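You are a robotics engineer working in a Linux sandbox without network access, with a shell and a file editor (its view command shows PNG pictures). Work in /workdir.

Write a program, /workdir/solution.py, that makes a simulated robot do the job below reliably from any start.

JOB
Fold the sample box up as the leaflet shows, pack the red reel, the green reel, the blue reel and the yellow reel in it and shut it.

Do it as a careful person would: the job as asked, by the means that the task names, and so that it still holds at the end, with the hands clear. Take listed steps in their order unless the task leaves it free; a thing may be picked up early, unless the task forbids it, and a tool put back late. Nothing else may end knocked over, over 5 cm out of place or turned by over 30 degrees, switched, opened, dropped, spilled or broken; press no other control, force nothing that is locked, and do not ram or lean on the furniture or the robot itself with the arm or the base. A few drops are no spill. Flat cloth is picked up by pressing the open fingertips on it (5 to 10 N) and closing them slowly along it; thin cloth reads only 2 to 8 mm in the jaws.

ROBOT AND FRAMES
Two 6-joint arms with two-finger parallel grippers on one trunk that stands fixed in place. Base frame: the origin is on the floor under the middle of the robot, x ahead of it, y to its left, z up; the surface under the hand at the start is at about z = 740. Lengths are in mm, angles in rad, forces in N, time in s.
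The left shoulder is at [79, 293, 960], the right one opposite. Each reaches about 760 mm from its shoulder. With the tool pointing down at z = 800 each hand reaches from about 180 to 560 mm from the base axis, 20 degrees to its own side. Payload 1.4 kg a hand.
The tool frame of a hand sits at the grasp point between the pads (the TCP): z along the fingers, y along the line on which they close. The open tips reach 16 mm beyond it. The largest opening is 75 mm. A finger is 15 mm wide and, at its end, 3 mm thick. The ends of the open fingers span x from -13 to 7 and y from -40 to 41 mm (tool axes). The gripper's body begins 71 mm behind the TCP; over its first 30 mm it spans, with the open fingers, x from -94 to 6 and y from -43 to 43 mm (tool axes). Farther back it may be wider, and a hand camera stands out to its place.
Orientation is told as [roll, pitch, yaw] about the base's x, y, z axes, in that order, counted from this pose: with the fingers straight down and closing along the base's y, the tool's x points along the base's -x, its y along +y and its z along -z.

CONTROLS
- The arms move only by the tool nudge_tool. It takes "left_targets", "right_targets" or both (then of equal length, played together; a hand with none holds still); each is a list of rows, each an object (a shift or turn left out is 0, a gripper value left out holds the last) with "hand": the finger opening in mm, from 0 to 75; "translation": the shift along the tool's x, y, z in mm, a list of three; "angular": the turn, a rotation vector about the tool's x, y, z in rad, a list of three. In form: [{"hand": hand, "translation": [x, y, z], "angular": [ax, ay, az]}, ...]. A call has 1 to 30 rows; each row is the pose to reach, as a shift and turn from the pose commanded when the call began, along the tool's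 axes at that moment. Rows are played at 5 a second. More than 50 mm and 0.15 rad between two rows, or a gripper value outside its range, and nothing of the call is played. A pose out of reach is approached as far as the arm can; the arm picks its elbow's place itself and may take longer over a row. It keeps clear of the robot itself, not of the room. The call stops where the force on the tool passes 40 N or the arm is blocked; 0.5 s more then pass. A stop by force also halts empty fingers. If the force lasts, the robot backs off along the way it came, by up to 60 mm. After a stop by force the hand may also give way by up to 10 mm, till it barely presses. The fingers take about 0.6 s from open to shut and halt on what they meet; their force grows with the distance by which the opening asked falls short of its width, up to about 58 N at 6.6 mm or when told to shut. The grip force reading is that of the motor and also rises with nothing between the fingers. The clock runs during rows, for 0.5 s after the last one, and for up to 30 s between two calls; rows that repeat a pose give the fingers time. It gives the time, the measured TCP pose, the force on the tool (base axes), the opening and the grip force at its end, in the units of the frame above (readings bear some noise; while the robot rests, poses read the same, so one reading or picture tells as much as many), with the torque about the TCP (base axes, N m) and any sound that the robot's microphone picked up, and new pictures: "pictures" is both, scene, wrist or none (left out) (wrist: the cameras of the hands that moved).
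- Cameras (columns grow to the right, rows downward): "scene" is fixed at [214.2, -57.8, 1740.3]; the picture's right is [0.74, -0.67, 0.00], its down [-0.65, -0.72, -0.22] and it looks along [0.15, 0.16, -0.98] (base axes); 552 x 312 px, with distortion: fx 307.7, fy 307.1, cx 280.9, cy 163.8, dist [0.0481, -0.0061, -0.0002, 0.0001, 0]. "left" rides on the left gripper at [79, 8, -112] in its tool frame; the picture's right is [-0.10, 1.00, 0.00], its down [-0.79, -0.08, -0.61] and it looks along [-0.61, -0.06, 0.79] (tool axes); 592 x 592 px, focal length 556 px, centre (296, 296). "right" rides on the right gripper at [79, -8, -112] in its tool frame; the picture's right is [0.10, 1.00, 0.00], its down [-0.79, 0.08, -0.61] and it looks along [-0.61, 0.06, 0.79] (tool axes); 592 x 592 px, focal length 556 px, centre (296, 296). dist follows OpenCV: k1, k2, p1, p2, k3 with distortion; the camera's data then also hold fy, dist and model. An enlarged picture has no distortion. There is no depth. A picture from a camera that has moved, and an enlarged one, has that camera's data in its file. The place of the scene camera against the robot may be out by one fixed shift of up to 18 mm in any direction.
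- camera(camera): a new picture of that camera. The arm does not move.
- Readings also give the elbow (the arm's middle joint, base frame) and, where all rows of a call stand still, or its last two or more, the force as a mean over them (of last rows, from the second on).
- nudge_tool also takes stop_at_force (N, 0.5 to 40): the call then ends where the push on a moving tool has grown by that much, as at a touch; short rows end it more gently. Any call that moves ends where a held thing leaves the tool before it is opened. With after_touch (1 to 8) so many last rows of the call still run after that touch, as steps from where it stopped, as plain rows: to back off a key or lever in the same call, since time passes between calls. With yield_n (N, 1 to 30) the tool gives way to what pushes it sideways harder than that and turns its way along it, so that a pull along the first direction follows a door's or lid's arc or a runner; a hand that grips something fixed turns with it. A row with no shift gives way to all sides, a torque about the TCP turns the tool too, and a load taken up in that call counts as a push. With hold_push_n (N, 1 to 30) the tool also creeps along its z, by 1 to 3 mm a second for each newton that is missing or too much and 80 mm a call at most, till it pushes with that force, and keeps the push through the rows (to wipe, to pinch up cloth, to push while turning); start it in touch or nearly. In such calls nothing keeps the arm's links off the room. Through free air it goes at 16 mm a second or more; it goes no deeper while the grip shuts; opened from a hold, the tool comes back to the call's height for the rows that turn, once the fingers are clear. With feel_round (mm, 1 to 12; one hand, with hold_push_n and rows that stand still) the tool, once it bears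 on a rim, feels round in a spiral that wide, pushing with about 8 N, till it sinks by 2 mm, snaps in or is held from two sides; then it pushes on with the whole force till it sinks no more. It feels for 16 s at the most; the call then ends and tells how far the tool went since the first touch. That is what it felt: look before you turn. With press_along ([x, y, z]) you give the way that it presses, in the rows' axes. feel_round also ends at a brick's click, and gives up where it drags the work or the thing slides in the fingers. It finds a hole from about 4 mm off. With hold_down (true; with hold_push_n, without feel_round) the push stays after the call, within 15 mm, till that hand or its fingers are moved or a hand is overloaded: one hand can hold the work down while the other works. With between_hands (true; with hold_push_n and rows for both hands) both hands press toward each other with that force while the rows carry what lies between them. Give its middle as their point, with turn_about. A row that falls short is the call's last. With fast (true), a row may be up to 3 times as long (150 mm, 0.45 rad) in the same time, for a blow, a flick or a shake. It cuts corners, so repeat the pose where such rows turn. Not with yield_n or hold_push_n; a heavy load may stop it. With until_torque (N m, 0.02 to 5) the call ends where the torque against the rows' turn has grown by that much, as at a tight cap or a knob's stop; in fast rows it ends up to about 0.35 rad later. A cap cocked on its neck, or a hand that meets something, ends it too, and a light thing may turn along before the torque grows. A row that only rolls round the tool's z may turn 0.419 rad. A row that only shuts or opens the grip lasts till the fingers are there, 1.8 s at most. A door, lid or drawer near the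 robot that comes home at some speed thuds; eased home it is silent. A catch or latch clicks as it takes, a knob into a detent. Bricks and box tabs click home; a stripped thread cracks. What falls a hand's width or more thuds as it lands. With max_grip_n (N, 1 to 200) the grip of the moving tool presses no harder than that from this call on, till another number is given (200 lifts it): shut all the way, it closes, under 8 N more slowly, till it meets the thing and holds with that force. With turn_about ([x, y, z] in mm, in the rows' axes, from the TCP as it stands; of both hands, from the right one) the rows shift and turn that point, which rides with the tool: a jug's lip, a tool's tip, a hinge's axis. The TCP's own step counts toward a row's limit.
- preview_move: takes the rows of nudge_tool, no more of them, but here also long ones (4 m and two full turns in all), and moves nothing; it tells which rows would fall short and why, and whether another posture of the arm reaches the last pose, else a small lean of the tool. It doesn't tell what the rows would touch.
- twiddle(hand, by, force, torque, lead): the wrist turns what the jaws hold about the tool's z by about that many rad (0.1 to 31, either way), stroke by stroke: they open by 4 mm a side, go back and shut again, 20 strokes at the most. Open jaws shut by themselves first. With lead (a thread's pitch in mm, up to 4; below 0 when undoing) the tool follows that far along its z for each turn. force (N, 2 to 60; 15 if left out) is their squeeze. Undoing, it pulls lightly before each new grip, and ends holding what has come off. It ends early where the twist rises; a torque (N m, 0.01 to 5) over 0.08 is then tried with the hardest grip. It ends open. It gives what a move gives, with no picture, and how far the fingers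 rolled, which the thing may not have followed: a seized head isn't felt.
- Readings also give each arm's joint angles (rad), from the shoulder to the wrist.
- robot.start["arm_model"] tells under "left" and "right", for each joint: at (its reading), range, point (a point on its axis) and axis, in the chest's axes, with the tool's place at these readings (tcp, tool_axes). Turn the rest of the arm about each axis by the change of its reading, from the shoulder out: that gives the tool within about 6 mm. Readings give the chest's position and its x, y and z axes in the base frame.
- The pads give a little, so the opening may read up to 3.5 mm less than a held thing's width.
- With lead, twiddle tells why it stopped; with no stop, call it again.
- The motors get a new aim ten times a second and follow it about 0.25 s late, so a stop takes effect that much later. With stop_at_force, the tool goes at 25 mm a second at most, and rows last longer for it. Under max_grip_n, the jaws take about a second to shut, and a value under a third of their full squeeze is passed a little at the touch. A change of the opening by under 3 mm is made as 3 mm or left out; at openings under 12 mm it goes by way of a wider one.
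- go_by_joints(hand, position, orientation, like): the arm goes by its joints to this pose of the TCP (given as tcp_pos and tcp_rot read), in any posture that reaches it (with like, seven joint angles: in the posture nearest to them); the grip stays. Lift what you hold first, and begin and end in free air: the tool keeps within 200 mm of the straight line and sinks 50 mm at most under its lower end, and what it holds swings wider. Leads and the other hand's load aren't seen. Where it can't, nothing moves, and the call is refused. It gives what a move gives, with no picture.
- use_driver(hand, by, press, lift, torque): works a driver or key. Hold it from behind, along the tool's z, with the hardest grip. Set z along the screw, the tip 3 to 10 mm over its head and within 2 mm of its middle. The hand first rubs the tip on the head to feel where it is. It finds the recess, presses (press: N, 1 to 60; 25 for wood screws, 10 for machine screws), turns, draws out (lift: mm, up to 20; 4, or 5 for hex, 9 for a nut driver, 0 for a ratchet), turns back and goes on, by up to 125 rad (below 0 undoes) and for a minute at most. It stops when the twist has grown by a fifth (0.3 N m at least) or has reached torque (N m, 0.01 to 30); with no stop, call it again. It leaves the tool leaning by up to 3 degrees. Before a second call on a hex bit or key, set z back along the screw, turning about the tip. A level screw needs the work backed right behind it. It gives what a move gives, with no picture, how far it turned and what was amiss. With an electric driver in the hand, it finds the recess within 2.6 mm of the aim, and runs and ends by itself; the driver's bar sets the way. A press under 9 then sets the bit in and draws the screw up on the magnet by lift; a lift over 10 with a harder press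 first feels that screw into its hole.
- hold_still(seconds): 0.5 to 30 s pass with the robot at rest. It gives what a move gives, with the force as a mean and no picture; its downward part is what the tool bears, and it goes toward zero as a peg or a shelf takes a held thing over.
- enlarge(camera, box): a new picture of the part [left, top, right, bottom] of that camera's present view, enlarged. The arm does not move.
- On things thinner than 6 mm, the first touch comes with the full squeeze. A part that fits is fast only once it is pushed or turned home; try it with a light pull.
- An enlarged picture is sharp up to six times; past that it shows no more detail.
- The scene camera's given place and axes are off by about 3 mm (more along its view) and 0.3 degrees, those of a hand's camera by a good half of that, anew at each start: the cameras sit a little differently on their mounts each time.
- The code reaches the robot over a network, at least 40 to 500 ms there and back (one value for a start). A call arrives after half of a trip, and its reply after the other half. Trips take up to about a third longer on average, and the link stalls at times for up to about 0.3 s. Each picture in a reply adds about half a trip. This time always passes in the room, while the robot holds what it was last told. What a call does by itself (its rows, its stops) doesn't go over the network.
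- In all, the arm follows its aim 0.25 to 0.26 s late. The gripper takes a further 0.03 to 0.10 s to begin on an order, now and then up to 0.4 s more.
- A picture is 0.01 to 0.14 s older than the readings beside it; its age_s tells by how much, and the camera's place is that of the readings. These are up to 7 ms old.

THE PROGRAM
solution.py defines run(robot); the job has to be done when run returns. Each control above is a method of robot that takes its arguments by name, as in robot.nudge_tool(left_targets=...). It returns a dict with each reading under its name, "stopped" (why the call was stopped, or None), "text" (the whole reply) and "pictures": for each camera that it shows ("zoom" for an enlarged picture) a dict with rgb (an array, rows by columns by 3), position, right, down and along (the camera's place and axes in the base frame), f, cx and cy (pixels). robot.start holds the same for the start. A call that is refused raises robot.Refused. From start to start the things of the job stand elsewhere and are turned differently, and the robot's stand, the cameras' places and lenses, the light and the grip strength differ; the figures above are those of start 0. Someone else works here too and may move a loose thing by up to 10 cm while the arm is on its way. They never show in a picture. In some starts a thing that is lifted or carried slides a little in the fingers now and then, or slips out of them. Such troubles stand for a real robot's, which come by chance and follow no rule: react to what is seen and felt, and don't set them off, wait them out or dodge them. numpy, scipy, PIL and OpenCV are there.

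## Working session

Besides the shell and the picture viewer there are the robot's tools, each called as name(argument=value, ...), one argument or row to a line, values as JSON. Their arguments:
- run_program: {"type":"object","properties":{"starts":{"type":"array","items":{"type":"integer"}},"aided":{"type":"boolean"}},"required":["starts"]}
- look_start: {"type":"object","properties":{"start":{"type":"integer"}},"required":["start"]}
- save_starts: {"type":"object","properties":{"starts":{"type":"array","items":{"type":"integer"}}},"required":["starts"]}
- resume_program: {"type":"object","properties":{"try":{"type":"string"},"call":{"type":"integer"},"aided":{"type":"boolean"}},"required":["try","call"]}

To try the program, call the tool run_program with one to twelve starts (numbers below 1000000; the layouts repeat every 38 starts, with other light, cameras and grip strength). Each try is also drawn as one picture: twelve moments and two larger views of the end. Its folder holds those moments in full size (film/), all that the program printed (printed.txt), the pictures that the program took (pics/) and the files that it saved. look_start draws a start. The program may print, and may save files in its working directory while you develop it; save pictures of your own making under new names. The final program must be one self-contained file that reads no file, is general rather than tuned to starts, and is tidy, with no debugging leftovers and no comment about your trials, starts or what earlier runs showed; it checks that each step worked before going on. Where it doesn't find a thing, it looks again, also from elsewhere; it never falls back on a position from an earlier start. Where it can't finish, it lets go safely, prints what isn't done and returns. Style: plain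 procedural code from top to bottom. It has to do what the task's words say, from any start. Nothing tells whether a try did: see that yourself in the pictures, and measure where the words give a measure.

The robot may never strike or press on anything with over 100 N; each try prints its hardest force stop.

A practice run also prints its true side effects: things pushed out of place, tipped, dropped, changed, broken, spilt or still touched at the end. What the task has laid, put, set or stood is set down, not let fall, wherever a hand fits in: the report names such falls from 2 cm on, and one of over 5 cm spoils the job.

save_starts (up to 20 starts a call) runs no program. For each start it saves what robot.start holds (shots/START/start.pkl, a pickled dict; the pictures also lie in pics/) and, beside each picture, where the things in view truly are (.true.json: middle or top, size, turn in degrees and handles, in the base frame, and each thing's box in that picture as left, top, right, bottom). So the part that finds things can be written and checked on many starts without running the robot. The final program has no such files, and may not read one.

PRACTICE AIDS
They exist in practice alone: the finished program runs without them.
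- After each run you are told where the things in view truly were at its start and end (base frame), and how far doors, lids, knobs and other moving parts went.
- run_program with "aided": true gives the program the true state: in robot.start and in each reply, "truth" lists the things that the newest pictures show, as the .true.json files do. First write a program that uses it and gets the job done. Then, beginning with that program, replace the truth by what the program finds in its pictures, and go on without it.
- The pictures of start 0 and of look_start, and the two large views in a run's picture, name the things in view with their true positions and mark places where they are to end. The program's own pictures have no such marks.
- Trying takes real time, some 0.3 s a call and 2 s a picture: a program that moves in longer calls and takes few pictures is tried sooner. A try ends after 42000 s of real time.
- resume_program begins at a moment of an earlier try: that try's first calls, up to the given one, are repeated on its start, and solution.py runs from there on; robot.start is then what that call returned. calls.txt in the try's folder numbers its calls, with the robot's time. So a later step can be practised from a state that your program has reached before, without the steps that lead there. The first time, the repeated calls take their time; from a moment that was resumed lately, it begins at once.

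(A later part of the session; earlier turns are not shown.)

```bash
cd /workdir && cat src/b_eye.py
```

```text
# ---------------------------------------------------------------- the blank

CARD = 2.8


def both_sides(cuts):
    return cuts + [[(u, -v) for u, v in reversed(cut)] for cut in cuts]


# Panel: its parent, a point and the axis of its crease, and its cut edges (card on the left hand).
PANELS = {
    'base': (None, (0, 0), (1, 0), both_sides([[(-67, 26.3), (-67, 62.7), (-62.1, 62.7), (-62.1, 26.3), (-67, 26.3)]])),
    'front': ('base', (-71.6, 0), (0, 1), both_sides([[(-76, 81.8), (-119, 81.8)]])),
    'top': ('front', (-119.7, 0), (0, 1), both_sides([[(-120, 78.2), (-126, 78.2)]])),
    'inner': ('top', (-126.4, 0), (0, 1), both_sides([[(-127, 78.2), (-170.7, 75.3), (-170.7, 61), (-173.9, 59.5),
                                                       (-173.9, 28.5), (-170.7, 27), (-170.7, 0)]])),
    'back': ('base', (71.5, 0), (0, -1), both_sides([[(119, 80.8), (72, 80.8)]])),
    'lid': ('back', (119.6, 0), (0, -1), both_sides([[(250.7, 76.8), (244, 76.8)]])),
    'tuck': ('lid', (250.7, 0), (0, -1), both_sides([[(290.2, 0), (290.2, 60.3), (251, 71.5)]])),
    'left side': ('base', (0, 81.5), (1, 0), [[(67.7, 128.1), (-67.7, 128.1)]]),
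    'left front ear': ('left side', (-68.2, 0), (0, 1), [[(-68.5, 126.4), (-107, 126.4), (-127, 116.2), (-127, 83.9), (-68.5, 83.9)]]),
    'left back ear': ('left side', (68.2, 0), (0, -1), [[(68.5, 84.1), (122.6, 84.1), (122.6, 117), (103.5, 126.4), (68.5, 126.4)]]),
    'left wing': ('lid', (0, 76.9), (1, 0), [[(243.5, 77.5), (229, 115.8), (168.5, 115.8), (155, 108.5), (139.5, 98),
                                              (131, 90), (126.5, 83), (125, 77.5)]]),
}
PANELS.update({
    name.replace('left', 'right'): (parent.replace('left', 'right'), (at[0], -at[1]), (-axis[0], axis[1]), both_sides(cuts)[1:])
    for name, (parent, at, axis, cuts) in PANELS.items() if 'left' in name})


def panel_pose(name, folds):
    """Turn and shift that take a panel's middle plane from the flat blank to its folded place."""
    parent, at, axis, _ = PANELS[name]
    if parent is None:
        return np.eye(3), UP * CARD / 2
    R, shift = panel_pose(parent, folds)
    hinge, fold = np.array([*at, 0]), turn([*axis, 0], np.radians(folds.get(name, 0)))
    return R @ fold, shift + R @ (hinge - fold @ hinge)


def lies_flat(name, folds):
    return name is None or abs(folds.get(name, 0)) < 3 and lies_flat(PANELS[name][0], folds)


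def hangs_on(name, creases):
    return name is not None and (name in creases or hangs_on(PANELS[name][0], creases))


def panel_shape(name):
    """The convex outline of a panel in the flat blank."""
    corners = [(u, v) for u in (-71.5, 71.5) for v in (-81.5, 81.5)] if name == 'base' else sum(PANELS[name][3], [])
    return cv2.convexHull(np.float32(corners))[:, 0]


def flat_edges(names, step=3):
    """Points along the upper cut edges of flat panels, and the edges' outward normals."""
    points, along = [], []
    for cut in (cut for name in names for cut in PANELS[name][3]):
        for a, b in zip(cut, cut[1:]):
            a, b = np.array([*a, CARD]), np.array([*b, CARD])
            length = np.linalg.norm(b - a)
            n = max(1, int(length / step))
            points += [a + (b - a) * (i + .5) / n for i in range(n)]
            along += [(b - a) / length] * n
    return np.array(points), np.cross(along, UP)


def placed(points, box):
    return points @ turn(UP, box[2]).T + [box[0], box[1], TABLE]


# ---------------------------------------------------------------- pictures

REDNESS = np.float32([1, -1.45, .45])                        # of log colours; tells card from wood in any light


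def shoot(hand):
    """A hand camera's picture, with what is needed to tell where it was taken from."""
    view = dict(call('camera', camera=hand)['pictures'][hand], hand=hand, q=joints_unflexed(hand), jaw=opening(hand))
    p, R, _ = forward(now.arms[hand], joints_read(hand))
    axes = Rotation.from_matrix(np.column_stack([view['right'], view['down'], view['along']])).as_matrix()
    view['mount'] = R.T @ (view['position'] - p), R.T @ axes
    return view


def camera_pose(view, error=None):
    arm = now.arms[view['hand']]
    error = arm.error if error is None else error
    p, R = true_pose(arm, view['q'] + error[:6], error)
    return p + R @ (view['mount'][0] + error[12:15]), R @ matrix(error[15:18]) @ view['mount'][1]


def project(view, pose, points):
    d = (points - pose[0]) @ pose[1]
    return view['f'] * d[..., :2] / np.maximum(d[..., 2:], 1) + [view['cx'] - .5, view['cy'] - .5]


def past_fingers(view):
    """The mask of what a hand camera sees past its own gripper."""
    mask, gap = np.ones(np.shape(view['rgb'])[:2], np.uint8), view['jaw'] / 2
    parts = [[(x, s * y, z) for xs, ys, z in (((7, -8), (gap, gap + 3), 16), ((7, -80), (gap, gap + 27), -60)) for x in xs for y in ys]
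             for s in (1, -1)] + [[(x, y, z) for x in (7, -94) for y in (-65, 65) for z in (-62, -100)]]
    for part in parts:
        cv2.fillConvexPoly(mask, cv2.convexHull(project(view, view['mount'], np.array(part)).round().astype(np.int32)), 0)
    return cv2.erode(mask, np.ones((9, 9)))


def edge_maps(view, blur):
    """Slopes of brightness and of hue, where the picture shows card or table top, and that mask."""
    rgb = np.asarray(view['rgb']).astype(np.float32)
    bright = np.log(cv2.GaussianBlur(rgb, (0, 0), blur) + 8)[..., 1]
    hue = np.log(cv2.GaussianBlur(rgb, (0, 0), max(blur, 1.5)) + 8) @ REDNESS
    r, g, b = cv2.split(cv2.GaussianBlur(rgb, (0, 0), 1))
    warm = ((r > 1.15 * b) & (g > 25) & (r > .98 * g)).astype(np.uint8)
    warm = cv2.morphologyEx(warm, cv2.MORPH_CLOSE, cv2.getStructuringElement(cv2.MORPH_ELLIPSE, (19, 19)))
    warm = cv2.erode(warm * past_fingers(view), np.ones((7, 7)), borderValue=0).astype(np.float32)
    slopes = [cv2.Sobel(image, cv2.CV_32F, dx, 1 - dx) * gain / 8 * warm
              for image, gain in ((bright, blur / .03), (hue, max(blur, 1.5) / .012)) for dx in (1, 0)]
    return np.stack(slopes, -1), warm


def pixel_edges(view, pose, points, normals):
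    """Edge points in the picture, and their outward normals there."""
    pixels = project(view, pose, points)
    along = project(view, pose, points + np.cross(UP, normals)) - pixels
    across = np.stack([along[:, 1], -along[:, 0]], -1) / (np.linalg.norm(along, axis=1, keepdims=True) + 1e-9)
    return pixels, across * np.sign(((project(view, pose, points + normals) - pixels) * across).sum(1))[:, None]


def edge_score(slopes, across):
    bright = -(slopes[..., 0] * across[..., 0] + slopes[..., 1] * across[..., 1])
    hue = -(slopes[..., 2] * across[..., 0] + slopes[..., 3] * across[..., 1])
    return bright / (1 + np.abs(bright) / 2) + .6 * hue / (1 + np.abs(hue))


def sample(image, pixels):
    return cv2.remap(image, pixels[..., 0].astype(np.float32), pixels[..., 1].astype(np.float32), cv2.INTER_LINEAR)


# ---------------------------------------------------------------- calibration

BOX_SPREAD = np.array([15, 15, .05])
# Where a left hand's camera studies the blank from: u, v, z, heading, lean and sideways roll.
STUDY = [(-10, 30, 120, 0, 0, 0), (0, 130, 110, -1.5, 0, 0), (120, 110, 80, -1.5, .2, 0), (60, -20, 70, 0, .2, -.55),
         (10, 90, 70, -.3, .1, .45), (20, -30, 110, .7, .1, 0), (30, 120, 100, -2.2, .1, 0)]


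def nudged(pose, change):
    return pose[0] + change[:3], pose[1] @ matrix(change[3:])


def coarse_match(view, pose, points, normals, span):
    """The camera pose, turned so that the blank's outline falls best on the picture's edges."""
    slopes, _ = edge_maps(view, 2.5)
    height, width = slopes.shape[:2]
    dx, dy = (grid.reshape(-1, 1) for grid in np.meshgrid(*[np.arange(-span, span + 1, 3)] * 2))
    best = -np.inf, pose
    for roll in np.radians(np.arange(-6, 6.1, 1.5)):
        rolled = nudged(pose, np.array([0, 0, 0, 0, 0, roll]))
        pixels, across = pixel_edges(view, rolled, points[::2], normals[::2])
        x, y = ((pixels - [view['cx'], view['cy']]) / view['f']).T.clip(-1, 1)
        columns = (pixels[:, 0] + dx * (1 + x * x) + dy * x * y + .5).clip(0, width - 1).astype(int)
        rows = (pixels[:, 1] + dy * (1 + y * y) + dx * x * y + .5).clip(0, height - 1).astype(int)
        scores = edge_score(slopes[rows, columns], across).sum(1)
        k = scores.argmax()
        if scores[k] > best[0]:
            best = scores[k], nudged(rolled, np.array([0, 0, 0, dy[k, 0], -dx[k, 0], 0]) / view['f'])
    return best[1]


def match_outline(view, span):
    """Pairs the flat blank's edge points with edges in the picture; None if too few of them agree."""
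    outline, normals = flat_edges(PANELS)
    points, normals = placed(outline, now.box), normals @ turn(UP, now.box[2]).T
    start = coarse_match(view, camera_pose(view), points, normals, span)
    change, spread = np.zeros(6), np.array([10, 10, 10, .05, .05, .05])
    maps = {blur: edge_maps(view, blur) for blur in (1, 2)}
    for reach in 14, 10, 7, 5, 3, 2.5:
        slopes, warm = maps[2 if reach > 6 else 1]
        pixels, across = pixel_edges(view, nudged(start, change), points, normals)
        offsets = np.arange(-reach, reach + .01, .5)
        scores = edge_score(sample(slopes, pixels[:, None] + offsets[:, None] * across[:, None]), across[:, None])
        k = (scores * (1 - .3 * (offsets / reach) ** 2)).argmax(1)
        strength, seen = scores.max(1).clip(0, 1), sample(warm, pixels[:, None])[:, 0] > .9
        use = seen & (strength > .35) & (k > 0) & (k < len(offsets) - 1)
        if use.sum() < 30:
            return None
        match = SimpleNamespace(view=view, points=outline[use], across=across[use], weight=strength[use],
                                pixels=(pixels + offsets[k, None] * across)[use])
        change = least_squares(lambda c: np.r_[misfit(match, nudged(start, c), now.box), c / spread], change,
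                               loss='soft_l1' if reach > 6 else 'cauchy', f_scale=reach / 4, x_scale=spread).x
    agree = (np.abs(misfit(match, nudged(start, change), now.box) / match.weight) < 1.5).sum()
    return match if agree > 50 and agree > .6 * seen.sum() else None


def misfit(match, pose, box):
    pixels = project(match.view, pose, placed(match.points, box))
    return ((pixels - match.pixels) * match.across).sum(1) * match.weight


def set_error(arm, error):
    arm.q, arm.error = arm.q + error[:6] - arm.error[:6], error
    arm.goal = way(*true_pose(arm, arm.q), jaw=arm.goal['jaw'])


def fit_errors(matches, box):
    """Fits both arms' errors and the blank's place to all the pictures of the blank; tells by how many pixels each misses."""
    spread = np.r_[ERROR_SPREAD, ERROR_SPREAD, BOX_SPREAD]

    def residuals(x):
        errors = {'left': x[:18], 'right': x[18:36]}
        return np.concatenate([misfit(m, camera_pose(m.view, errors[m.view['hand']]), box + x[36:]) for m in matches] + [x / spread * 3])

    def loss(z):
        soft = np.arange(len(z)) < len(z) - len(spread)
        root = np.where(soft, np.sqrt(1 + z), 1)
        return np.array([np.where(soft, 2 * (root - 1), z), 1 / root, np.where(soft, -.5 / root ** 3, 0)])

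    start = np.r_[now.arms['left'].error, now.arms['right'].error, now.box - box]
    x = least_squares(residuals, start, loss=loss, f_scale=1.5, x_scale=spread, ftol=1e-4).x
    now.box = box + x[36:]
    set_error(now.arms['left'], x[:18])
    set_error(now.arms['right'], x[18:36])
    return [float(np.median(np.abs(misfit(m, camera_pose(m.view), now.box) / m.weight))) for m in matches]


def calibrate(hands):
    """Looks at the flat blank from several sides with each hand and fits the arms' errors to that."""
    matches, box = [], now.box
    for hand in hands:
        s, own = SIDE[hand], []
        for u, v, z, heading, lean, roll in STUDY:
            w = way(in_box(u, s * v, z), with_box(turn(X, s * roll) @ facing(s * heading, lean)), jaw=75)
            if in_reach(hand, w, .07):
                move(settle=2, **{hand: travel(hand, w, 800)})
                match = match_outline(shoot(hand), 60 if own else 120)
                if match:
                    own.append(match)
                    misses = fit_errors(matches + own, box)
        park(hand)
        if len(own) < 2 * len(hands) or max(misses) > 1.5:
            for arm in now.arms.values():
                set_error(arm, np.zeros(18))
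            raise Trouble('the pictures of the blank do not agree')
        matches += own


# ---------------------------------------------------------------- finding the box

def in_sight(points, eye, folds):
    """Which points of the box frame no panel hides from the eye."""
    free = points[:, 2] > -1
    for name in PANELS:
        R, shift = panel_pose(name, folds)
        start, ray = (points - shift) @ R, (eye - points) @ R
        share = -start[:, 2] / np.where(np.abs(ray[:, 2]) < 1e-6, 1e-6, ray[:, 2])
        hit, shape = (start + share[:, None] * ray)[:, None, :2], panel_shape(name)
        side, to = np.roll(shape, -1, 0) - shape, hit - shape
        inside = (side[:, 0] * to[..., 1] - side[:, 1] * to[..., 0] > 0).all(1)
        free &= ~(inside & (share > .02) & (share < 1) & (np.abs(start[:, 2]) > CARD / 2))
    return free


def seen_edges(view, names, folds):
    """The panels' cut edges that a view should show: points, directions and whether they lie on the table."""
    parts = []
    for name in names:
        (R, shift), flat = panel_pose(name, folds), lies_flat(name, folds)
        points, normals = flat_edges([name])
        points[:, 2] = CARD / 2 * flat
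        parts.append(np.column_stack([points @ R.T + shift, np.cross(UP, normals) @ R.T, np.full(len(points), flat)]))
    edges = np.concatenate(parts)
    eye = (view['pose'][0] - in_box(0, 0, 0)) @ turn(UP, now.box[2])
    return edges[in_sight(edges[:, :3], eye, folds)]


def study(hand):
    """A hand camera's picture with its maps of edges, one coarse and one fine."""
    view = shoot(hand)
    view['pose'], view['maps'] = camera_pose(view), []
    slopes, warm = edge_maps(view, 1)
    gx, gy = slopes[..., 0::2], slopes[..., 1::2]
    for blur in 3, 1.2:
        bands = [cv2.GaussianBlur(product.sum(2), (0, 0), blur + 2) for product in (gx * gx, 2 * gx * gy, gy * gy)]
        view['maps'].append((edge_maps(view, blur)[0], np.dstack(bands + [warm])))
    return view


def likeness(view, level, edges, box):
    """For each edge point how well the picture bears it out, from -1 to 1; 0 where it cannot tell."""
    start, end = (project(view, view['pose'], placed(edges[:, :3] + edges[:, 3:6] * k, box)) for k in (0, 1))
    along = end - start
    length = np.linalg.norm(along, axis=1)
    x, y = -along[:, 1] / (length + 1e-9), along[:, 0] / (length + 1e-9)
    slopes, bands = (sample(image, start[:, None])[:, 0] for image in view['maps'][level])
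    band = np.sqrt((bands[:, 0] * x * x + bands[:, 1] * x * y + bands[:, 2] * y * y).clip(0))
    score = np.where(edges[:, 6], edge_score(slopes, np.stack([x, y], -1)) / 1.6, band / (band + 1.2))
    return (score.clip(-.2, 1) - .3) * (bands[:, 3] > .9) * (length / 2).clip(0, 1)


def place_box(view, names, reach=12):
    """Fits the box's place to the edges of the named panels; tells whether they were found."""
    edges, spread = seen_edges(view, names, now.folds), np.array([reach, reach, reach / 150])
    middle = edges[:, :2].mean(0)

    def moved(change):
        heading = now.box[2] + change[2]
        return np.r_[(in_box(*middle, 0) - turn(UP, heading) @ [*middle, 0])[:2] + change[:2], heading]

    def cost(share, level):
        return 2 * share @ share - likeness(view, level, edges, moved(share * spread)).sum()

    grid = np.stack(np.meshgrid(*[np.linspace(-1, 1, 2 * int(reach / n) + 1) for n in (2, 2, 3)]), -1).reshape(-1, 3)
    share = min(grid, key=lambda share: cost(share, 0))
    for level in 0, 1:
        simplex = share + np.r_[np.zeros((1, 3)), np.eye(3) / reach]
        share = minimize(cost, share, (level,), 'Nelder-Mead', options=dict(initial_simplex=simplex, xatol=.005, fatol=.01)).x
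    scores = likeness(view, 1, edges, moved(share * spread))
    if (scores > 0).sum() < max(25, .55 * (scores != 0).sum()):
        return False
    now.box = moved(share * spread)
    return True


def crease_angle(view, name, unknown):
    """The angle at which the edges beyond a crease fit the picture best, or None if they fit nowhere."""
    below = [crease for crease in unknown if crease != name and hangs_on(crease, [name])]
    angles, names = np.arange(0, 116), [panel for panel in PANELS if hangs_on(panel, [name]) and not hangs_on(panel, below)]
    scores = [likeness(view, 1, seen_edges(view, names, {**now.folds, name: angle}), now.box).sum() for angle in angles]
    return float(angles[np.argmax(scores)]) if max(scores) > 2 else None


def card_map(view, xs, ys):
    """The table as the scene camera sees it, x along the rows: by how much each spot is redder than those round it."""
    axes = np.array([view['right'], view['down'], view['along']])
    d = (np.stack(np.meshgrid(xs, ys, TABLE + CARD, indexing='ij'), -1)[:, :, 0] - view['position']) @ axes.T
    flat = d[..., :2] / d[..., 2:]
    square, (k1, k2) = (flat ** 2).sum(2, keepdims=True), view.get('dist', (0, 0))[:2]
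    pixels = flat * (1 + k1 * square + k2 * square ** 2) * view['f'] + [view['cx'] - .5, view['cy'] - .5]
    rgb = cv2.GaussianBlur(sample(np.float32(view['rgb']), pixels), (0, 0), 1)
    r, g, b = cv2.split(rgb)
    warm = cv2.erode(np.float32((r > 1.2 * b) & (r > g) & (g > 25) & (r < 250)), np.ones((3, 3)))
    hue = np.log(rgb + 8) @ REDNESS
    around = cv2.GaussianBlur(hue * warm, (0, 0), 12) / (cv2.GaussianBlur(warm, (0, 0), 12) + 1e-6)
    return np.clip((hue - around) / .015, -1, 1) * warm


def silhouette(eye, heading, step, half):
    """The outline of the box on the table, seen from the eye: positive just inside and negative just outside."""
    mask = np.zeros((2 * half + 1, 2 * half + 1), np.float32)
    for name in PANELS:
        R, shift = panel_pose(name, now.folds)
        rays = (panel_shape(name) @ R[:, :2].T + shift) @ turn(UP, heading).T - eye
        shadow = (eye + rays * (CARD - eye[2]) / rays[:, 2:])[:, 1::-1]
        cv2.fillConvexPoly(mask, np.int32(np.round(shadow / step + half)), 1)
    mask = cv2.morphologyEx(mask, cv2.MORPH_CLOSE, np.ones((3, 3)))
    return mask - cv2.GaussianBlur(mask, (0, 0), 6)


def locate():
    """Finds the box to within a few centimetres with the scene camera."""
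    view, step, half = call('camera', camera='scene')['pictures']['scene'], 2.5, 130
    xs, ys = np.arange(180 - half * step, 580 + half * step, step), np.arange(-220 - half * step, 220 + half * step, step)
    card, found = card_map(view, xs, ys), []
    for heading in np.radians(np.arange(-60, 60, 1.5)):
        model = silhouette(view['position'] - [380, 0, TABLE], heading, step, half)
        _, score, _, (column, row) = cv2.minMaxLoc(cv2.matchTemplate(card, model, cv2.TM_CCORR))
        found.append((score, xs[row + half], ys[column + half], heading))
    now.box = np.array(max(found)[1:])


def look_at(hand, point, distance, heading=0):
    """Aims a hand's camera at a point, as steeply as the arm can."""
    ways = [way(point, facing(heading, lean), (-35, 0, distance), jaw=75) for lean in np.arange(0, .8, .05)]
    move(settle=2, **{hand: travel(hand, next((w for w in ways if in_reach(hand, w, .08)), ways[-1]), 850)})


def survey(hand, look, *creases):
    """Updates the box's place and the angles of the named creases; a look is a point (u, v), a distance and a heading."""
    u, v, distance, heading = look
    hidden = ['inner', 'left front ear', 'right front ear'] * ('inner' in now.folds)
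    known = [name for name in PANELS if not hangs_on(name, [*creases, *hidden]) and not (hidden and name == 'base')]
    for lost, shift, farther, reach in (False, 0, 0, 12), (False, -20, 25, 30), (True, 0, 25, 30), (False, 15, 50, 36):
        if lost:
            park(hand)
            locate()
        look_at(hand, in_box(u + shift, v, 0), distance + farther, now.box[2] + heading)
        view = study(hand)
        if place_box(view, known, reach):
            for name in creases:
                angle = crease_angle(view, name, creases)
                if angle is None:
                    break
                now.folds[name] = angle
            else:
                return view
    raise Trouble('the box is not as it should be')
```

```bash
cd /workdir && cat src/c_steps.py
```

```text
# ---------------------------------------------------------------- holding and moving the box

TIP = (4, 0, 16)
OVERVIEW = (-5, 0, 135, 0)


def on_panel(name, folds, at, fingers, spine, tip=(0, 0, 16), push=(0, 0, 0), jaw=None):
    """A waypoint told in the flat blank's axes and carried along by a folded panel.

    The fingers point along `fingers`, and their straight backs look as nearly as they can along `spine`.
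    """
    R, shift = panel_pose(name, {**now.folds, **folds})
    z = np.array(fingers) / np.linalg.norm(fingers)
    y = np.cross(z, spine) / np.linalg.norm(np.cross(z, spine))
    return way(in_box(*(R @ at + shift)), with_box(R @ np.column_stack([np.cross(y, z), y, z])), tip, with_box(R @ push), jaw)


def landing(w, push):
    """Waypoints that touch down gently and then press."""
    return [raised(w, 6), dict(w, rows=3), dict(w, push=-UP * push)]


def hold_down(hand, u, v, push=14, jaw=40, lean=.5):
    """Presses the box on the table with two open fingertips, leaning away from the other hand."""
    w = way(in_box(u, v, 2), with_box(facing(-1.4 * SIDE[hand], lean)), TIP, jaw=jaw)
    move(**{hand: travel(hand, raised(w, 58), 840)})
    move(step=12, **{hand: landing(w, push)})


def on_side(angle, u, h=14, jaw=0, lean=0):
    """The left hand's fingers on both faces of the left side wall, their tips h above its crease."""
    return on_panel('left side', {'left side': angle}, (u, 81.5 + h, 0), (np.sin(lean), -np.cos(lean), 0), -X, jaw=jaw)


def take_side(u, h=14, lean=0):
    angle = now.folds['left side']
    move(left=travel('left', on_side(angle, u, 75, 30, lean)))
    move(step=15, left=on_side(angle, u, h, 30, lean))
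    if not 1 < grip('left', on_side(angle, u, h, 0, lean), 200) < 7:
        raise Trouble('the side wall is not between the fingers')


def let_side_go(u):
    angle = (now.folds['left side'] + 90) / 2
    move(left=[on_side(90, u), on_side(angle, u, 14, 30), on_side(angle, u, 75, 30)])


def shift_box(goal):
    """Slides the box to a place by its left side wall."""
    take_side(-20)
    move(step=10, left=on_side(90, -20))
    now.box = np.array(goal, float)
    move(step=10, settle=2, left=on_side(90, -20))
    let_side_go(-20)


def slide_blank(hand, goal):
    """Slides and turns the blank under two fingertips that press on a side wall and its back ear."""
    def at(z, push=(0, 0, 0)):
        return way(in_box(74, 105 * SIDE[hand], z), with_box(facing(-SIDE[hand] * np.pi / 2, .25)), TIP, push, 75)

    start = at(2)
    move(**{hand: travel(hand, at(30), 830)})
    move(step=8, **{hand: landing(start, 9)})
    now.box = np.array(goal, float)
    shift = at(2)['at'] - start['at']
    drag = shift / max(np.linalg.norm(shift), 10) * 4 - UP * 9
    move(step=8, **{hand: [dict(start, push=drag), dict(at(2, drag), rows=12)]})
    work(hand, [at(2)] * 3, down=9)
    move(**{hand: stay(hand, (0, 0, 0))})
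    lift_off(hand)


def is_at(place):
    """Whether the box lies straight ahead, between the nearest and the farthest x of a place."""
    return place[0] <= now.box[0] <= place[2] and abs(now.box[1]) < 15 and abs(now.box[1] + 250 * now.box[2]) < 14 and abs(now.box[2]) < .045


def get_ready(hand, place, look, *creases):
    """Surveys the box and brings it to a place (nearest, best and farthest x) unless it is there."""
    for _ in range(6):
        expected = is_at(place)
        view = survey(hand, look, *creases) if expected else survey(hand, OVERVIEW)
        if is_at(place):
            if expected:
                return view
        elif now.folds.get('left side', 0) < 60:
            slide_blank(hand, (place[1], 0, 0))
        else:
            park(*{hand} - {'left'})
            shift_box((place[1], 0, 0))
            park(*{'left'} - {hand})
    raise Trouble('the box does not stay in its place')


MIDDLE = (325, 350, 378)


def lay_out():
    """Finds the blank, calibrates the arms on it and slides it to the middle."""
    park(*HANDS)
    locate()
    now.first_x = now.first_x or now.box[0]
    if not is_at(MIDDLE):
        hand = 'left' if now.box[2] > 0 else 'right'
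        calibrate([hand])
        get_ready(hand, MIDDLE, OVERVIEW)
        park(hand)
    calibrate(HANDS)


# ---------------------------------------------------------------- side walls, wings and tuck

def flap(name, hand, hinge, inward, length, heading, leans, rolls=(-.15, -.48)):
    """A flap and how a hand gets at it: a point of its crease, the way in from there, and the leans to break and to fold it."""
    inward = np.array([*inward, 0.0])
    return SimpleNamespace(name=name, hand=hand, hinge=np.array([*hinge, CARD]), inward=inward, length=length, rolls=rolls,
                           axes=[facing(heading, lean) for lean in leans], sense=np.sign(facing(heading)[:, 1] @ inward))


def astride(f, finger, across, z, roll, gap, push=0, jaw=None, rows=None):
    """The open hand astride a crease, with its inner (1) or outer (-1) fingertip or their middle (0)
    so far inside the crease and over the card, rolled inwards."""
    return way(in_box(*(f.hinge + f.inward * across + UP * z)), with_box(turn(np.cross(UP, f.inward), roll) @ f.axes[0]),
               (4, finger * f.sense * (gap / 2 + 1.5), 16), -UP * push, gap if jaw is None else jaw, rows)


def break_crease(f):
    """One fingertip holds the blank down while the other takes the flap by its edge and lifts it."""
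    hand, out, push = f.hand, -f.length - 8, 27
    move(options=dict(max_grip_n=15), **{hand: astride(f, -1, out, 10, -.05, 74)})
    move(step=6, **{hand: [astride(f, -1, out, -CARD - .5, -.05, 74), astride(f, -1, out, -CARD, -.05, 74, 3),
                           astride(f, 0, out + 38.5, -1.4, -.026, 74, 14)]})
    now.arms[hand].goal['jaw'] = 0
    move(**{hand: astride(f, 0, out + 42, -1.4, -.026, 74, push, 0, 4)})
    inside, ways = opening(hand) + 1.5 - f.length, []
    for angle in np.radians(np.arange(0, 51, 2.5)):
        y, z = inside + f.length * np.cos(angle), f.length * np.sin(angle) - 1.4
        roll = np.arctan2(z, y) + .01
        ways.append(astride(f, 1, inside, 0, roll, np.hypot(y, z) - 1.5, push, 0, 1))
    move(**{hand: ways})
    gap = now.arms[hand].goal['jaw'] = opening(hand)
    move(**{hand: [astride(f, 1, inside, 0, roll, gap, rows=3), astride(f, 1, inside, 8, roll, 75), astride(f, 0, -10, 60, 0, 74)]})


def sweep(f, upto):
    """The outer finger's pad takes the raised flap by its edge and carries it over, then its tip presses it down."""
    hand, holder, start, gap = f.hand, OTHER[f.hand], now.folds[f.name], 32

    def pad(across, z, roll):
        axes = with_box(turn(np.cross(UP, f.inward), roll) @ f.axes[1])
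        return way(in_box(*(f.hinge + f.inward * across + UP * (z - CARD / 2))), axes, (4, -f.sense * gap / 2, 16), jaw=gap)

    def on_arc(degrees):
        a, roll = np.radians(degrees), np.interp(degrees, [70, 135], f.rolls)
        out, normal = np.array([-np.cos(a), np.sin(a)]), np.array([np.sin(a), np.cos(a)])
        depth = np.interp(degrees, [50, 85], [min(f.length * np.sin(np.radians(start)) - 4, 12), 11])
        along = out if a > np.pi / 2 + roll else np.array([np.sin(roll), np.cos(roll)])
        return pad(*(out * f.length - normal * CARD / 2 - along * depth), roll)

    first, inward = on_arc(start), with_box(f.inward)
    outside = dict(first, at=first['at'] - inward * 9)
    move(step=12, **{hand: [raised(outside, 40), outside, first, dict(first, push=inward * 2)]})
    work(hand, [on_arc(a) for a in np.arange(start + 3, 70, 6)], holder, 8, least=inward * 2)
    work(hand, [on_arc(a) for a in np.r_[np.arange(max(start + 3, 72), upto, 6), upto, upto]], holder, 8)
    ease_off(hand, [on_arc(a) for a in np.arange(upto, 55, -8)] + [pad(-f.length * .6, f.length + 25, f.rolls[0])], holder)


def raise_flap(f, place, look, hold, uptos, least):
    """Breaks a flap's crease and folds it so far over that it springs back to no less than an angle."""
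    hand, other, uptos = f.hand, OTHER[f.hand], list(uptos)
    for _ in range(6):
        get_ready(hand, place, look, f.name)
        if now.folds[f.name] >= least or not uptos:
            break
        move(**{hand: travel(hand, astride(f, 0, -10, 70, 0, 74), 840)})
        if now.folds[f.name] < 13:
            break_crease(f)
        else:
            hold_down(other, *hold)
            sweep(f, uptos.pop(0))
            lift_off(other)
            park(other)
    park(hand)
    if now.folds[f.name] < least:
        raise Trouble(f'the {f.name} does not stay up')


def raise_side(hand):
    s = SIDE[hand]
    f = flap(hand + ' side', hand, (22, 81.5 * s), (0, -s), 46.6, 0, (.2, .2))
    raise_flap(f, MIDDLE, (-20, 55 * s, 135, 0), (12, -48 * s), (138, 142), 68)


def raise_tuck():
    f = flap('tuck', 'left', (250.7, 40), (-1, 0), 39.5, -np.pi / 2, (.65, .65), (-.1, -.1))
    raise_flap(f, (228, 255, 262), (225, 50, 110, -np.pi / 2), (150, -50, 14, 40, .7), (135, 145), 58)


def raise_wing(hand):
    s = SIDE[hand]
    f = flap(hand + ' wing', hand, (190, 76.9 * s), (0, -s), 39, 0, (.45, .2))
    raise_flap(f, (230, 260, 285), (160, 80 * s, 90, 0), (175, -38 * s), (170, 178), 87)


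# ---------------------------------------------------------------- the ears

def ear(hand, end):
    """The name of an ear; end is -1 in front and 1 behind."""
    return f"{hand} {'front' if end < 0 else 'back'} ear"


def break_ear(hand, end):
    """Pinches an ear and turns it about its crease."""
    s, name = SIDE[hand], ear(hand, end)
    upto, radius = (66, 46) if end < 0 else (60, 41)

    def at(angle, jaw, h=26):
        return on_panel(name, {name: angle}, (end * (68.2 + radius), s * (81.5 + h), 0), (0, -s, 0), -X, jaw=jaw)

    first = now.folds[name]
    while upto > 45 and not in_reach(hand, at(upto, 0)):
        upto -= 2
    move(**{hand: travel(hand, at(first, 36, 75))})
    move(step=15, **{hand: at(first, 36)})
    grip(hand, at(first, 0), 16)
    move(**{hand: [at(a, 0) for a in np.linspace(first, upto, int((upto - first) / 6))]})
    rest = upto * .53
    move(**{hand: [at(a, 0) for a in np.linspace(upto, rest + 15, 6)] + [at(rest + 5, 30), at(rest, 30, 80)]})
    now.folds[name] = upto * .47


def squeeze_ear(hand, end, upto):
    """One finger backs the side wall while the other sweeps the ear round towards it."""
    s, name, radius = SIDE[hand], ear(hand, end), 38
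    edge, farthest = (7, 30) if end > 0 else (-19, 20)

    def at(angle, force=0, h=26, clear=0):
        a = np.radians(angle)
        inner = np.sin(a) * min(radius, farthest / max(np.cos(a), .1)) - np.interp(angle, [50, 90, 120], [10, 0, -1.5])
        gap = max(inner + 2 + clear, 15 if angle < 90 else 0)
        beyond = min(radius * np.cos(a), farthest) + 1.5 * np.sin(a)
        point = end * (68.2 + beyond), s * (81.5 + h), inner + np.interp(angle, [90, 130], [0, 4])
        push = force * np.array([-end * np.sin(a) ** .5, 0, max(0, np.cos(a))])
        return on_panel(hand + ' side', {}, point, (0, -s, 0), -X, (edge, -s * gap / 2, 16), push, gap)

    start, rest = now.folds[name] - 18, .59 * upto - 7
    move(**{hand: travel(hand, at(start, 0, 75, 10))})
    move(step=15, **{hand: [at(start, 0, 26, 10)] + [at(a, 1.3, 26, np.interp(a, [110, 135], [10, 0]))
                                                     for a in np.linspace(start, min(upto, 165), 20)]})
    if upto > 165:
        grip(hand, at(175), 12)
    move(**{hand: [at(a) for a in np.linspace(upto - 4, rest - 16, 24)] + [at(rest - 19, 0, 80, 6)]})
    now.folds[name] = rest


def fold_ears(hand):
    """Folds a side's ears in.  The right front one is left short, so that it springs against the front wall."""
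    s, other = SIDE[hand], OTHER[hand]
    goals = {-1: (172, 75) if hand == 'left' else (128, 48), 1: (172, 80)}
    for attempt in range(4):
        get_ready(hand, MIDDLE, (-45, 55 * s, 160, 0), hand + ' side', ear(hand, -1), ear(hand, 1))
        ends = [end for end, (_, least) in goals.items() if now.folds[ear(hand, end)] < least]
        if not ends or attempt == 3:
            break
        park(hand)
        hold_down(other, -5, -52 * s, 12)
        for end in ends:
            if now.folds[ear(hand, end)] < 18:
                break_ear(hand, end)
            squeeze_ear(hand, end, goals[end][0])
        lift_off(other)
        park(other)
    park(hand)
    if ends:
        raise Trouble(f'the {ear(hand, ends[0])} does not stay in')
```

```bash
cd /workdir && cat src/c_z_front.py src/c_zy_reels.py
```

```text
# ---------------------------------------------------------------- the front wall

AHEAD = (381, 387, 397)


def swung(w, pitch, shift, push, twist):
    """A waypoint carried along with the box, which is tipped nose down about its front crease and shifted."""
    R, centre = turn(with_box(Y), -np.radians(pitch)), in_box(-71.6, 0, 0)
    return way(centre + R @ (w['at'] - centre) + with_box(X) * shift, R @ w['axes'], w['tip'], with_box(push), w['jaw'],
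               twist=with_box(-Y) * twist)


def break_front():
    """Takes the box by a side wall and tips it on to its nose, so that the table bends the front wall up."""
    def side(angle, h=12, jaw=0, lean=-.25):
        return on_side(angle, -48, h, jaw, lean)

    def tipped(degrees, load=1):
        shift = max(nearest, np.interp(degrees, [5, 30, 56], [345, 395, 445])) - now.box[0]
        down, twist = np.interp(degrees, [0, 15, 30], [6, 6, 4]), np.interp(degrees, [0, 10, 25], [100, 500, 300])
        return swung(side(84), degrees, shift, load * np.array([1.5 * (15 < degrees < 56), 0, -down]), load * twist)

    nearest = np.clip(now.first_x - 20, AHEAD[1], 435)       # the front wall has to be over the table, as it was at first
    take_side(-48, 12, -.25)
    move(step=10, left=[side(84), tipped(0, 0)])
    move(left=[tipped(a) for a in np.linspace(0, 68, 24)])
    move(left=[tipped(a, np.interp(a, [34, 68], [0, .8])) for a in np.linspace(68, 0, 18)])
    now.box = np.array([AHEAD[1], 0, 0.0])
    move(step=10, left=[side(84), side(76), side(74, jaw=30), side(74, 75, 30, 0)])


def course(keys, step):
    """Rows of numbers a step apart along the line through the key rows, measured by their first two columns."""
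    keys = np.array(keys, float)
    length = np.r_[0, np.linalg.norm(np.diff(keys[:, :2], axis=0), axis=1).cumsum()]
    return np.column_stack([np.interp(np.linspace(0, length[-1], int(length[-1] / step) + 2), length, column) for column in keys.T])


def roll_front():
    """While the left hand holds the box, the right one stands the front wall up and wipes the inner wall over."""
    def pad(u, z, jaw=40, roll=.1):
        axes = turn(Y, roll) @ facing(np.pi / 2, np.interp(u, [-154, -84], [.3, .68]))
        return way(in_box(u, -46, z), with_box(axes), (4, jaw / 2, 16), jaw=jaw)

    def behind(angle, back=0, up=0):
        depth, roll, a = np.interp(angle, [45, 90], [13, 24]), np.interp(angle, [50, 90], [-.1, .1]), np.radians(angle)
        return pad(-73 - 102 * np.cos(a) - depth * np.tan(roll) - back, 1.4 + 102 * np.sin(a) - depth + up, 40, roll)

    rest = now.folds['front']
    wipe = [(-72, 80, 40), (-62, 79, 40), (-53, 73, 40), (-47, 63, 40), (-44, 53, 40), (-43, 44, 25), (-43, 38, 15)]
    take_side(45)
    move(step=10, left=[dict(on_side(92, 45), push=-UP * push) for push in (5, 16)])
    move(step=12, options=dict(max_grip_n=200), right=travel('right', behind(rest, 9, 50)) + [behind(rest, 9), behind(rest)])
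    work('right', [behind(angle) for angle in np.linspace(rest + 3, 90, 12)], 'left', 6)
    work('right', [pad(*row) for row in course(wipe, 3.5)], 'left')
    move(right=stay('right', -UP * 6), left=stay('left', -UP * 10))
    now.folds['left side'] = 88
    let_side_go(45)


def lock_front():
    """The left hand's far fingertip takes the inner wall over and turns it down, and a rolling pinch sets its tabs in their slots."""
    def pinch(angle, roll=.12, clear=0, up=0, push=0, shut=False):
        a = np.radians(angle)
        u, z = -66 + 35 * np.cos(a) + 1.5 * np.sin(a), 51.5 - 35 * np.sin(a) + 1.5 * np.cos(a)
        jaw = (u + 73.5) * np.cos(roll) + (50 - z) * np.sin(roll) + clear
        axes = with_box(turn(Y, roll) @ facing(-np.pi / 2, .55))
        return way(in_box(u, 42, z + up), axes, (6, jaw / 2, 16), -UP * push, 0 if shut else jaw)

    move(step=12, options=dict(max_grip_n=25), left=travel('left', pinch(22, 0, 16, 40), 860) + [pinch(22, 0, 16)])
    move(left=[pinch(a, .05, 12, push=np.interp(a, [22, 30], [0, 4])) for a in (26, 30, 34)], right=stay('right', -UP * 2))
    lift_off('right', 60)
    park('right')
    for a in np.arange(38, 84, 6):
        move(left=pinch(a, .12, np.interp(a, [34, 52], [12, 0]), push=4))
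    grip('left', pinch(90, push=4), 25)
    for roll in .2, .28, .36:
        move(left=dict(pinch(90, roll, up=-(roll - .12) * 12, push=7, shut=True), rows=3))
    move(left=[pinch(90, .12, shut=True), pinch(90, 0, 25), pinch(90, 0, 25, 70)])


def press_top():
    """Presses the rolled top of the front wall level."""
    def top(z, push=0):
        return way(in_box(-68, 0, z), with_box(facing(0, .05)), (0, 0, 16), -UP * push, 60)

    move(left=travel('left', top(70), 850))
    move(step=6, left=[top(52), top(52, 20), top(52, 20)])
    move(left=[top(52), top(80)])


LOCKED = {'front': 90, 'top': 88, 'inner': 92, 'left side': 90, 'right side': 90, 'left front ear': 90, 'right front ear': 90}


def close_front():
    for _ in range(3):
        get_ready('left', (325, 376, 397) if now.folds.get('front', 0) < 15 else AHEAD, (-100, 30, 150, 0), 'left side', 'front')
        if now.folds['front'] < 15:
            break_front()
            now.folds['front'] = 30
        else:
            now.sounds = ''
            roll_front()
            lock_front()
            if 'click' in now.sounds:
                now.folds.update(LOCKED)
                survey('left', OVERVIEW)
                return press_top()
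    raise Trouble('the tabs have not clicked')



# ---------------------------------------------------------------- the reels

REEL_WIDTH, REEL_TOP = 54, 23
# Reel: its hue, the hand on its side and its place in the box.
REELS = {'red': (0, 'left', (37, 31)), 'green': (135, 'left', (-15, 31)),
         'blue': (222, 'right', (37, -31)), 'yellow': (46, 'right', (-15, -31))}


def spot_reels(view):
    """Where a hand's camera sees reels: each is found by its dark hole and named by the hue round that."""
    eye, axes = pose = camera_pose(view)
    middle, steps = eye + axes[:, 2] * (TABLE + REEL_TOP - eye[2]) / axes[2, 2], np.arange(-280, 280, .8)
    grid = np.stack(np.meshgrid(middle[0] + steps, middle[1] + steps, TABLE + REEL_TOP), -1)[:, :, 0]
    rgb = cv2.GaussianBlur(np.float32(view['rgb']), (0, 0), .8) * past_fingers(view)[..., None]
    plan = sample(rgb, project(view, pose, grid))
    ring = np.abs(np.hypot(*np.mgrid[-12:13, -12:13]) - 11) < .7
    bright = plan.max(2)
    holes = cv2.erode(bright, np.uint8(ring), borderValue=0) > 1.7 * cv2.blur(bright, (5, 5)) + 12
    found = {}
    for column, row in cv2.connectedComponentsWithStats(np.uint8(holes))[3][1:]:
        around = np.median(cv2.getRectSubPix(plan, ring.shape, (column, row))[ring], axis=0)
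        hue, saturation, _ = cv2.cvtColor(np.float32([[around]]) / 255, cv2.COLOR_RGB2HSV)[0, 0]
        for colour, (own, _, _) in REELS.items():
            if saturation > .15 and abs((hue - own + 180) % 360 - 180) < (12 if own < 90 else 30):
                found[colour] = grid[0, 0, :2] + .8 * np.array([column, row])
    return found


def at_reel(spot, heading, up=0, back=0, jaw=None, push=0):
    """The fingers on both sides of a reel, leaning so that they take up least room."""
    return way([*spot[:2], TABLE + 9 + up], facing(heading, .35), (0, 0, 16 + back), -UP * push, jaw)


def search(hand, colour):
    """Looks for a reel on a hand's side of the table and in the box."""
    s = SIDE[hand]
    for x, y in (370, 300), (270, 300), (450, 400), (450, 200), (300, 420), (300, 180), (520, 300), (330, 40), (450, 40):
        look_at(hand, [x, s * y, TABLE], 200)
        spot = spot_reels(shoot(hand)).get(colour)
        if spot is not None:
            return spot
    raise Trouble(f'the {colour} reel is not to be seen')


def off_platform(w):
    """Whether the open gripper and its camera stay clear of the platform that the arms stand on."""
    edges = np.array([[(7, 41, 16), (7, 64, -60)], [(-8, 41, 16), (-80, 64, -60)], [(-80, 64, -60), (-94, 64, -75)],
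                      [(7, 64, -60), (7, 72, -100)], [(86, 45, -108), (100, 20, -125)], [(86, 45, -108), (7, 20, -100)]])
    points = np.linspace(edges[:, 0], edges[:, 1], 12).reshape(-1, 3)
    x, _, z = ((np.r_[points, points * [1, -1, 1]] - w['tip']) @ w['axes'].T + w['at']).T
    return not ((x < 174) & (z > 770) & (z < 865)).any()


def heading_for(hand, spot, attempt):
    """A heading at which the hand can take a reel."""
    reach = spot - now.arms[hand].points[0][:2]
    headings = np.arctan2(reach[1], reach[0]) - SIDE[hand] * np.array([0, .7, -.7, 1.2, -1.2, 1.5, -1.5, 1.8, -1.8])
    good = [heading for heading in headings
            if all(in_reach(hand, w) and off_platform(w)
                   for w in (at_reel(spot, heading, *offset) for offset in ((0, 0), (22, 0), (0, 75), (125, 0))))]
    if not good:
        raise Trouble(f'a reel at {spot.round()} is out of reach')
    return good[attempt % len(good)]


def pick(hand, colour, spot, attempt):
    """Looks at a reel from close by until it is under the fingers and takes it; tells whether it is held."""
    for _ in range(4):
        heading = heading_for(hand, spot, attempt)
        move(settle=2, **{hand: travel(hand, at_reel(spot, heading, 0, 75, 75), 835)})
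        last, spot = spot, spot_reels(shoot(hand)).get(colour)
        if spot is None:
            spot = search(hand, colour)
        elif np.linalg.norm(spot - last) < 12:
            move(step=15, **{hand: [at_reel(spot, heading, 22), at_reel(spot, heading)]})
            width = grip(hand, at_reel(spot, heading), 25)
            if abs(width - REEL_WIDTH + 1) < 5:
                move(step=15, **{hand: at_reel(spot, heading, 70)})
                return opening(hand) > REEL_WIDTH - 6
            move(**{hand: [at_reel(spot, heading, jaw=75), at_reel(spot, heading, 70)]})
            break
    return False


def put(hand, u, v):
    """Lowers the held reel where there is room, slides it to its place and lets go."""
    heading, start = now.box[2], in_box(u - 12, v, 0)
    move(**{hand: travel(hand, at_reel(start, heading, 65), 835)})
    move(step=8, **{hand: [at_reel(start, heading, 1), at_reel(in_box(u, v, 0), heading, 0), at_reel(in_box(u, v, 0), heading, -1, push=1)]})
    jaw = now.arms[hand].goal['jaw'] = opening(hand) + 7
    move(step=12, **{hand: [dict(at_reel(in_box(u, v, 0), heading, jaw=jaw), rows=3), at_reel(in_box(u, v, 0), heading, 70)]})


def pack(colour):
    _, hand, place = REELS[colour]
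    for attempt in range(6):
        spot = spot_reels(get_ready(hand, (345, 371, 385), OVERVIEW)).get(colour)
        if spot is not None and np.linalg.norm(spot - in_box(*place, 0)[:2]) < 11:
            return park(hand)
        if pick(hand, colour, search(hand, colour) if spot is None else spot, attempt):
            put(hand, *place)
    raise Trouble(f'the {colour} reel is not in its place')
```

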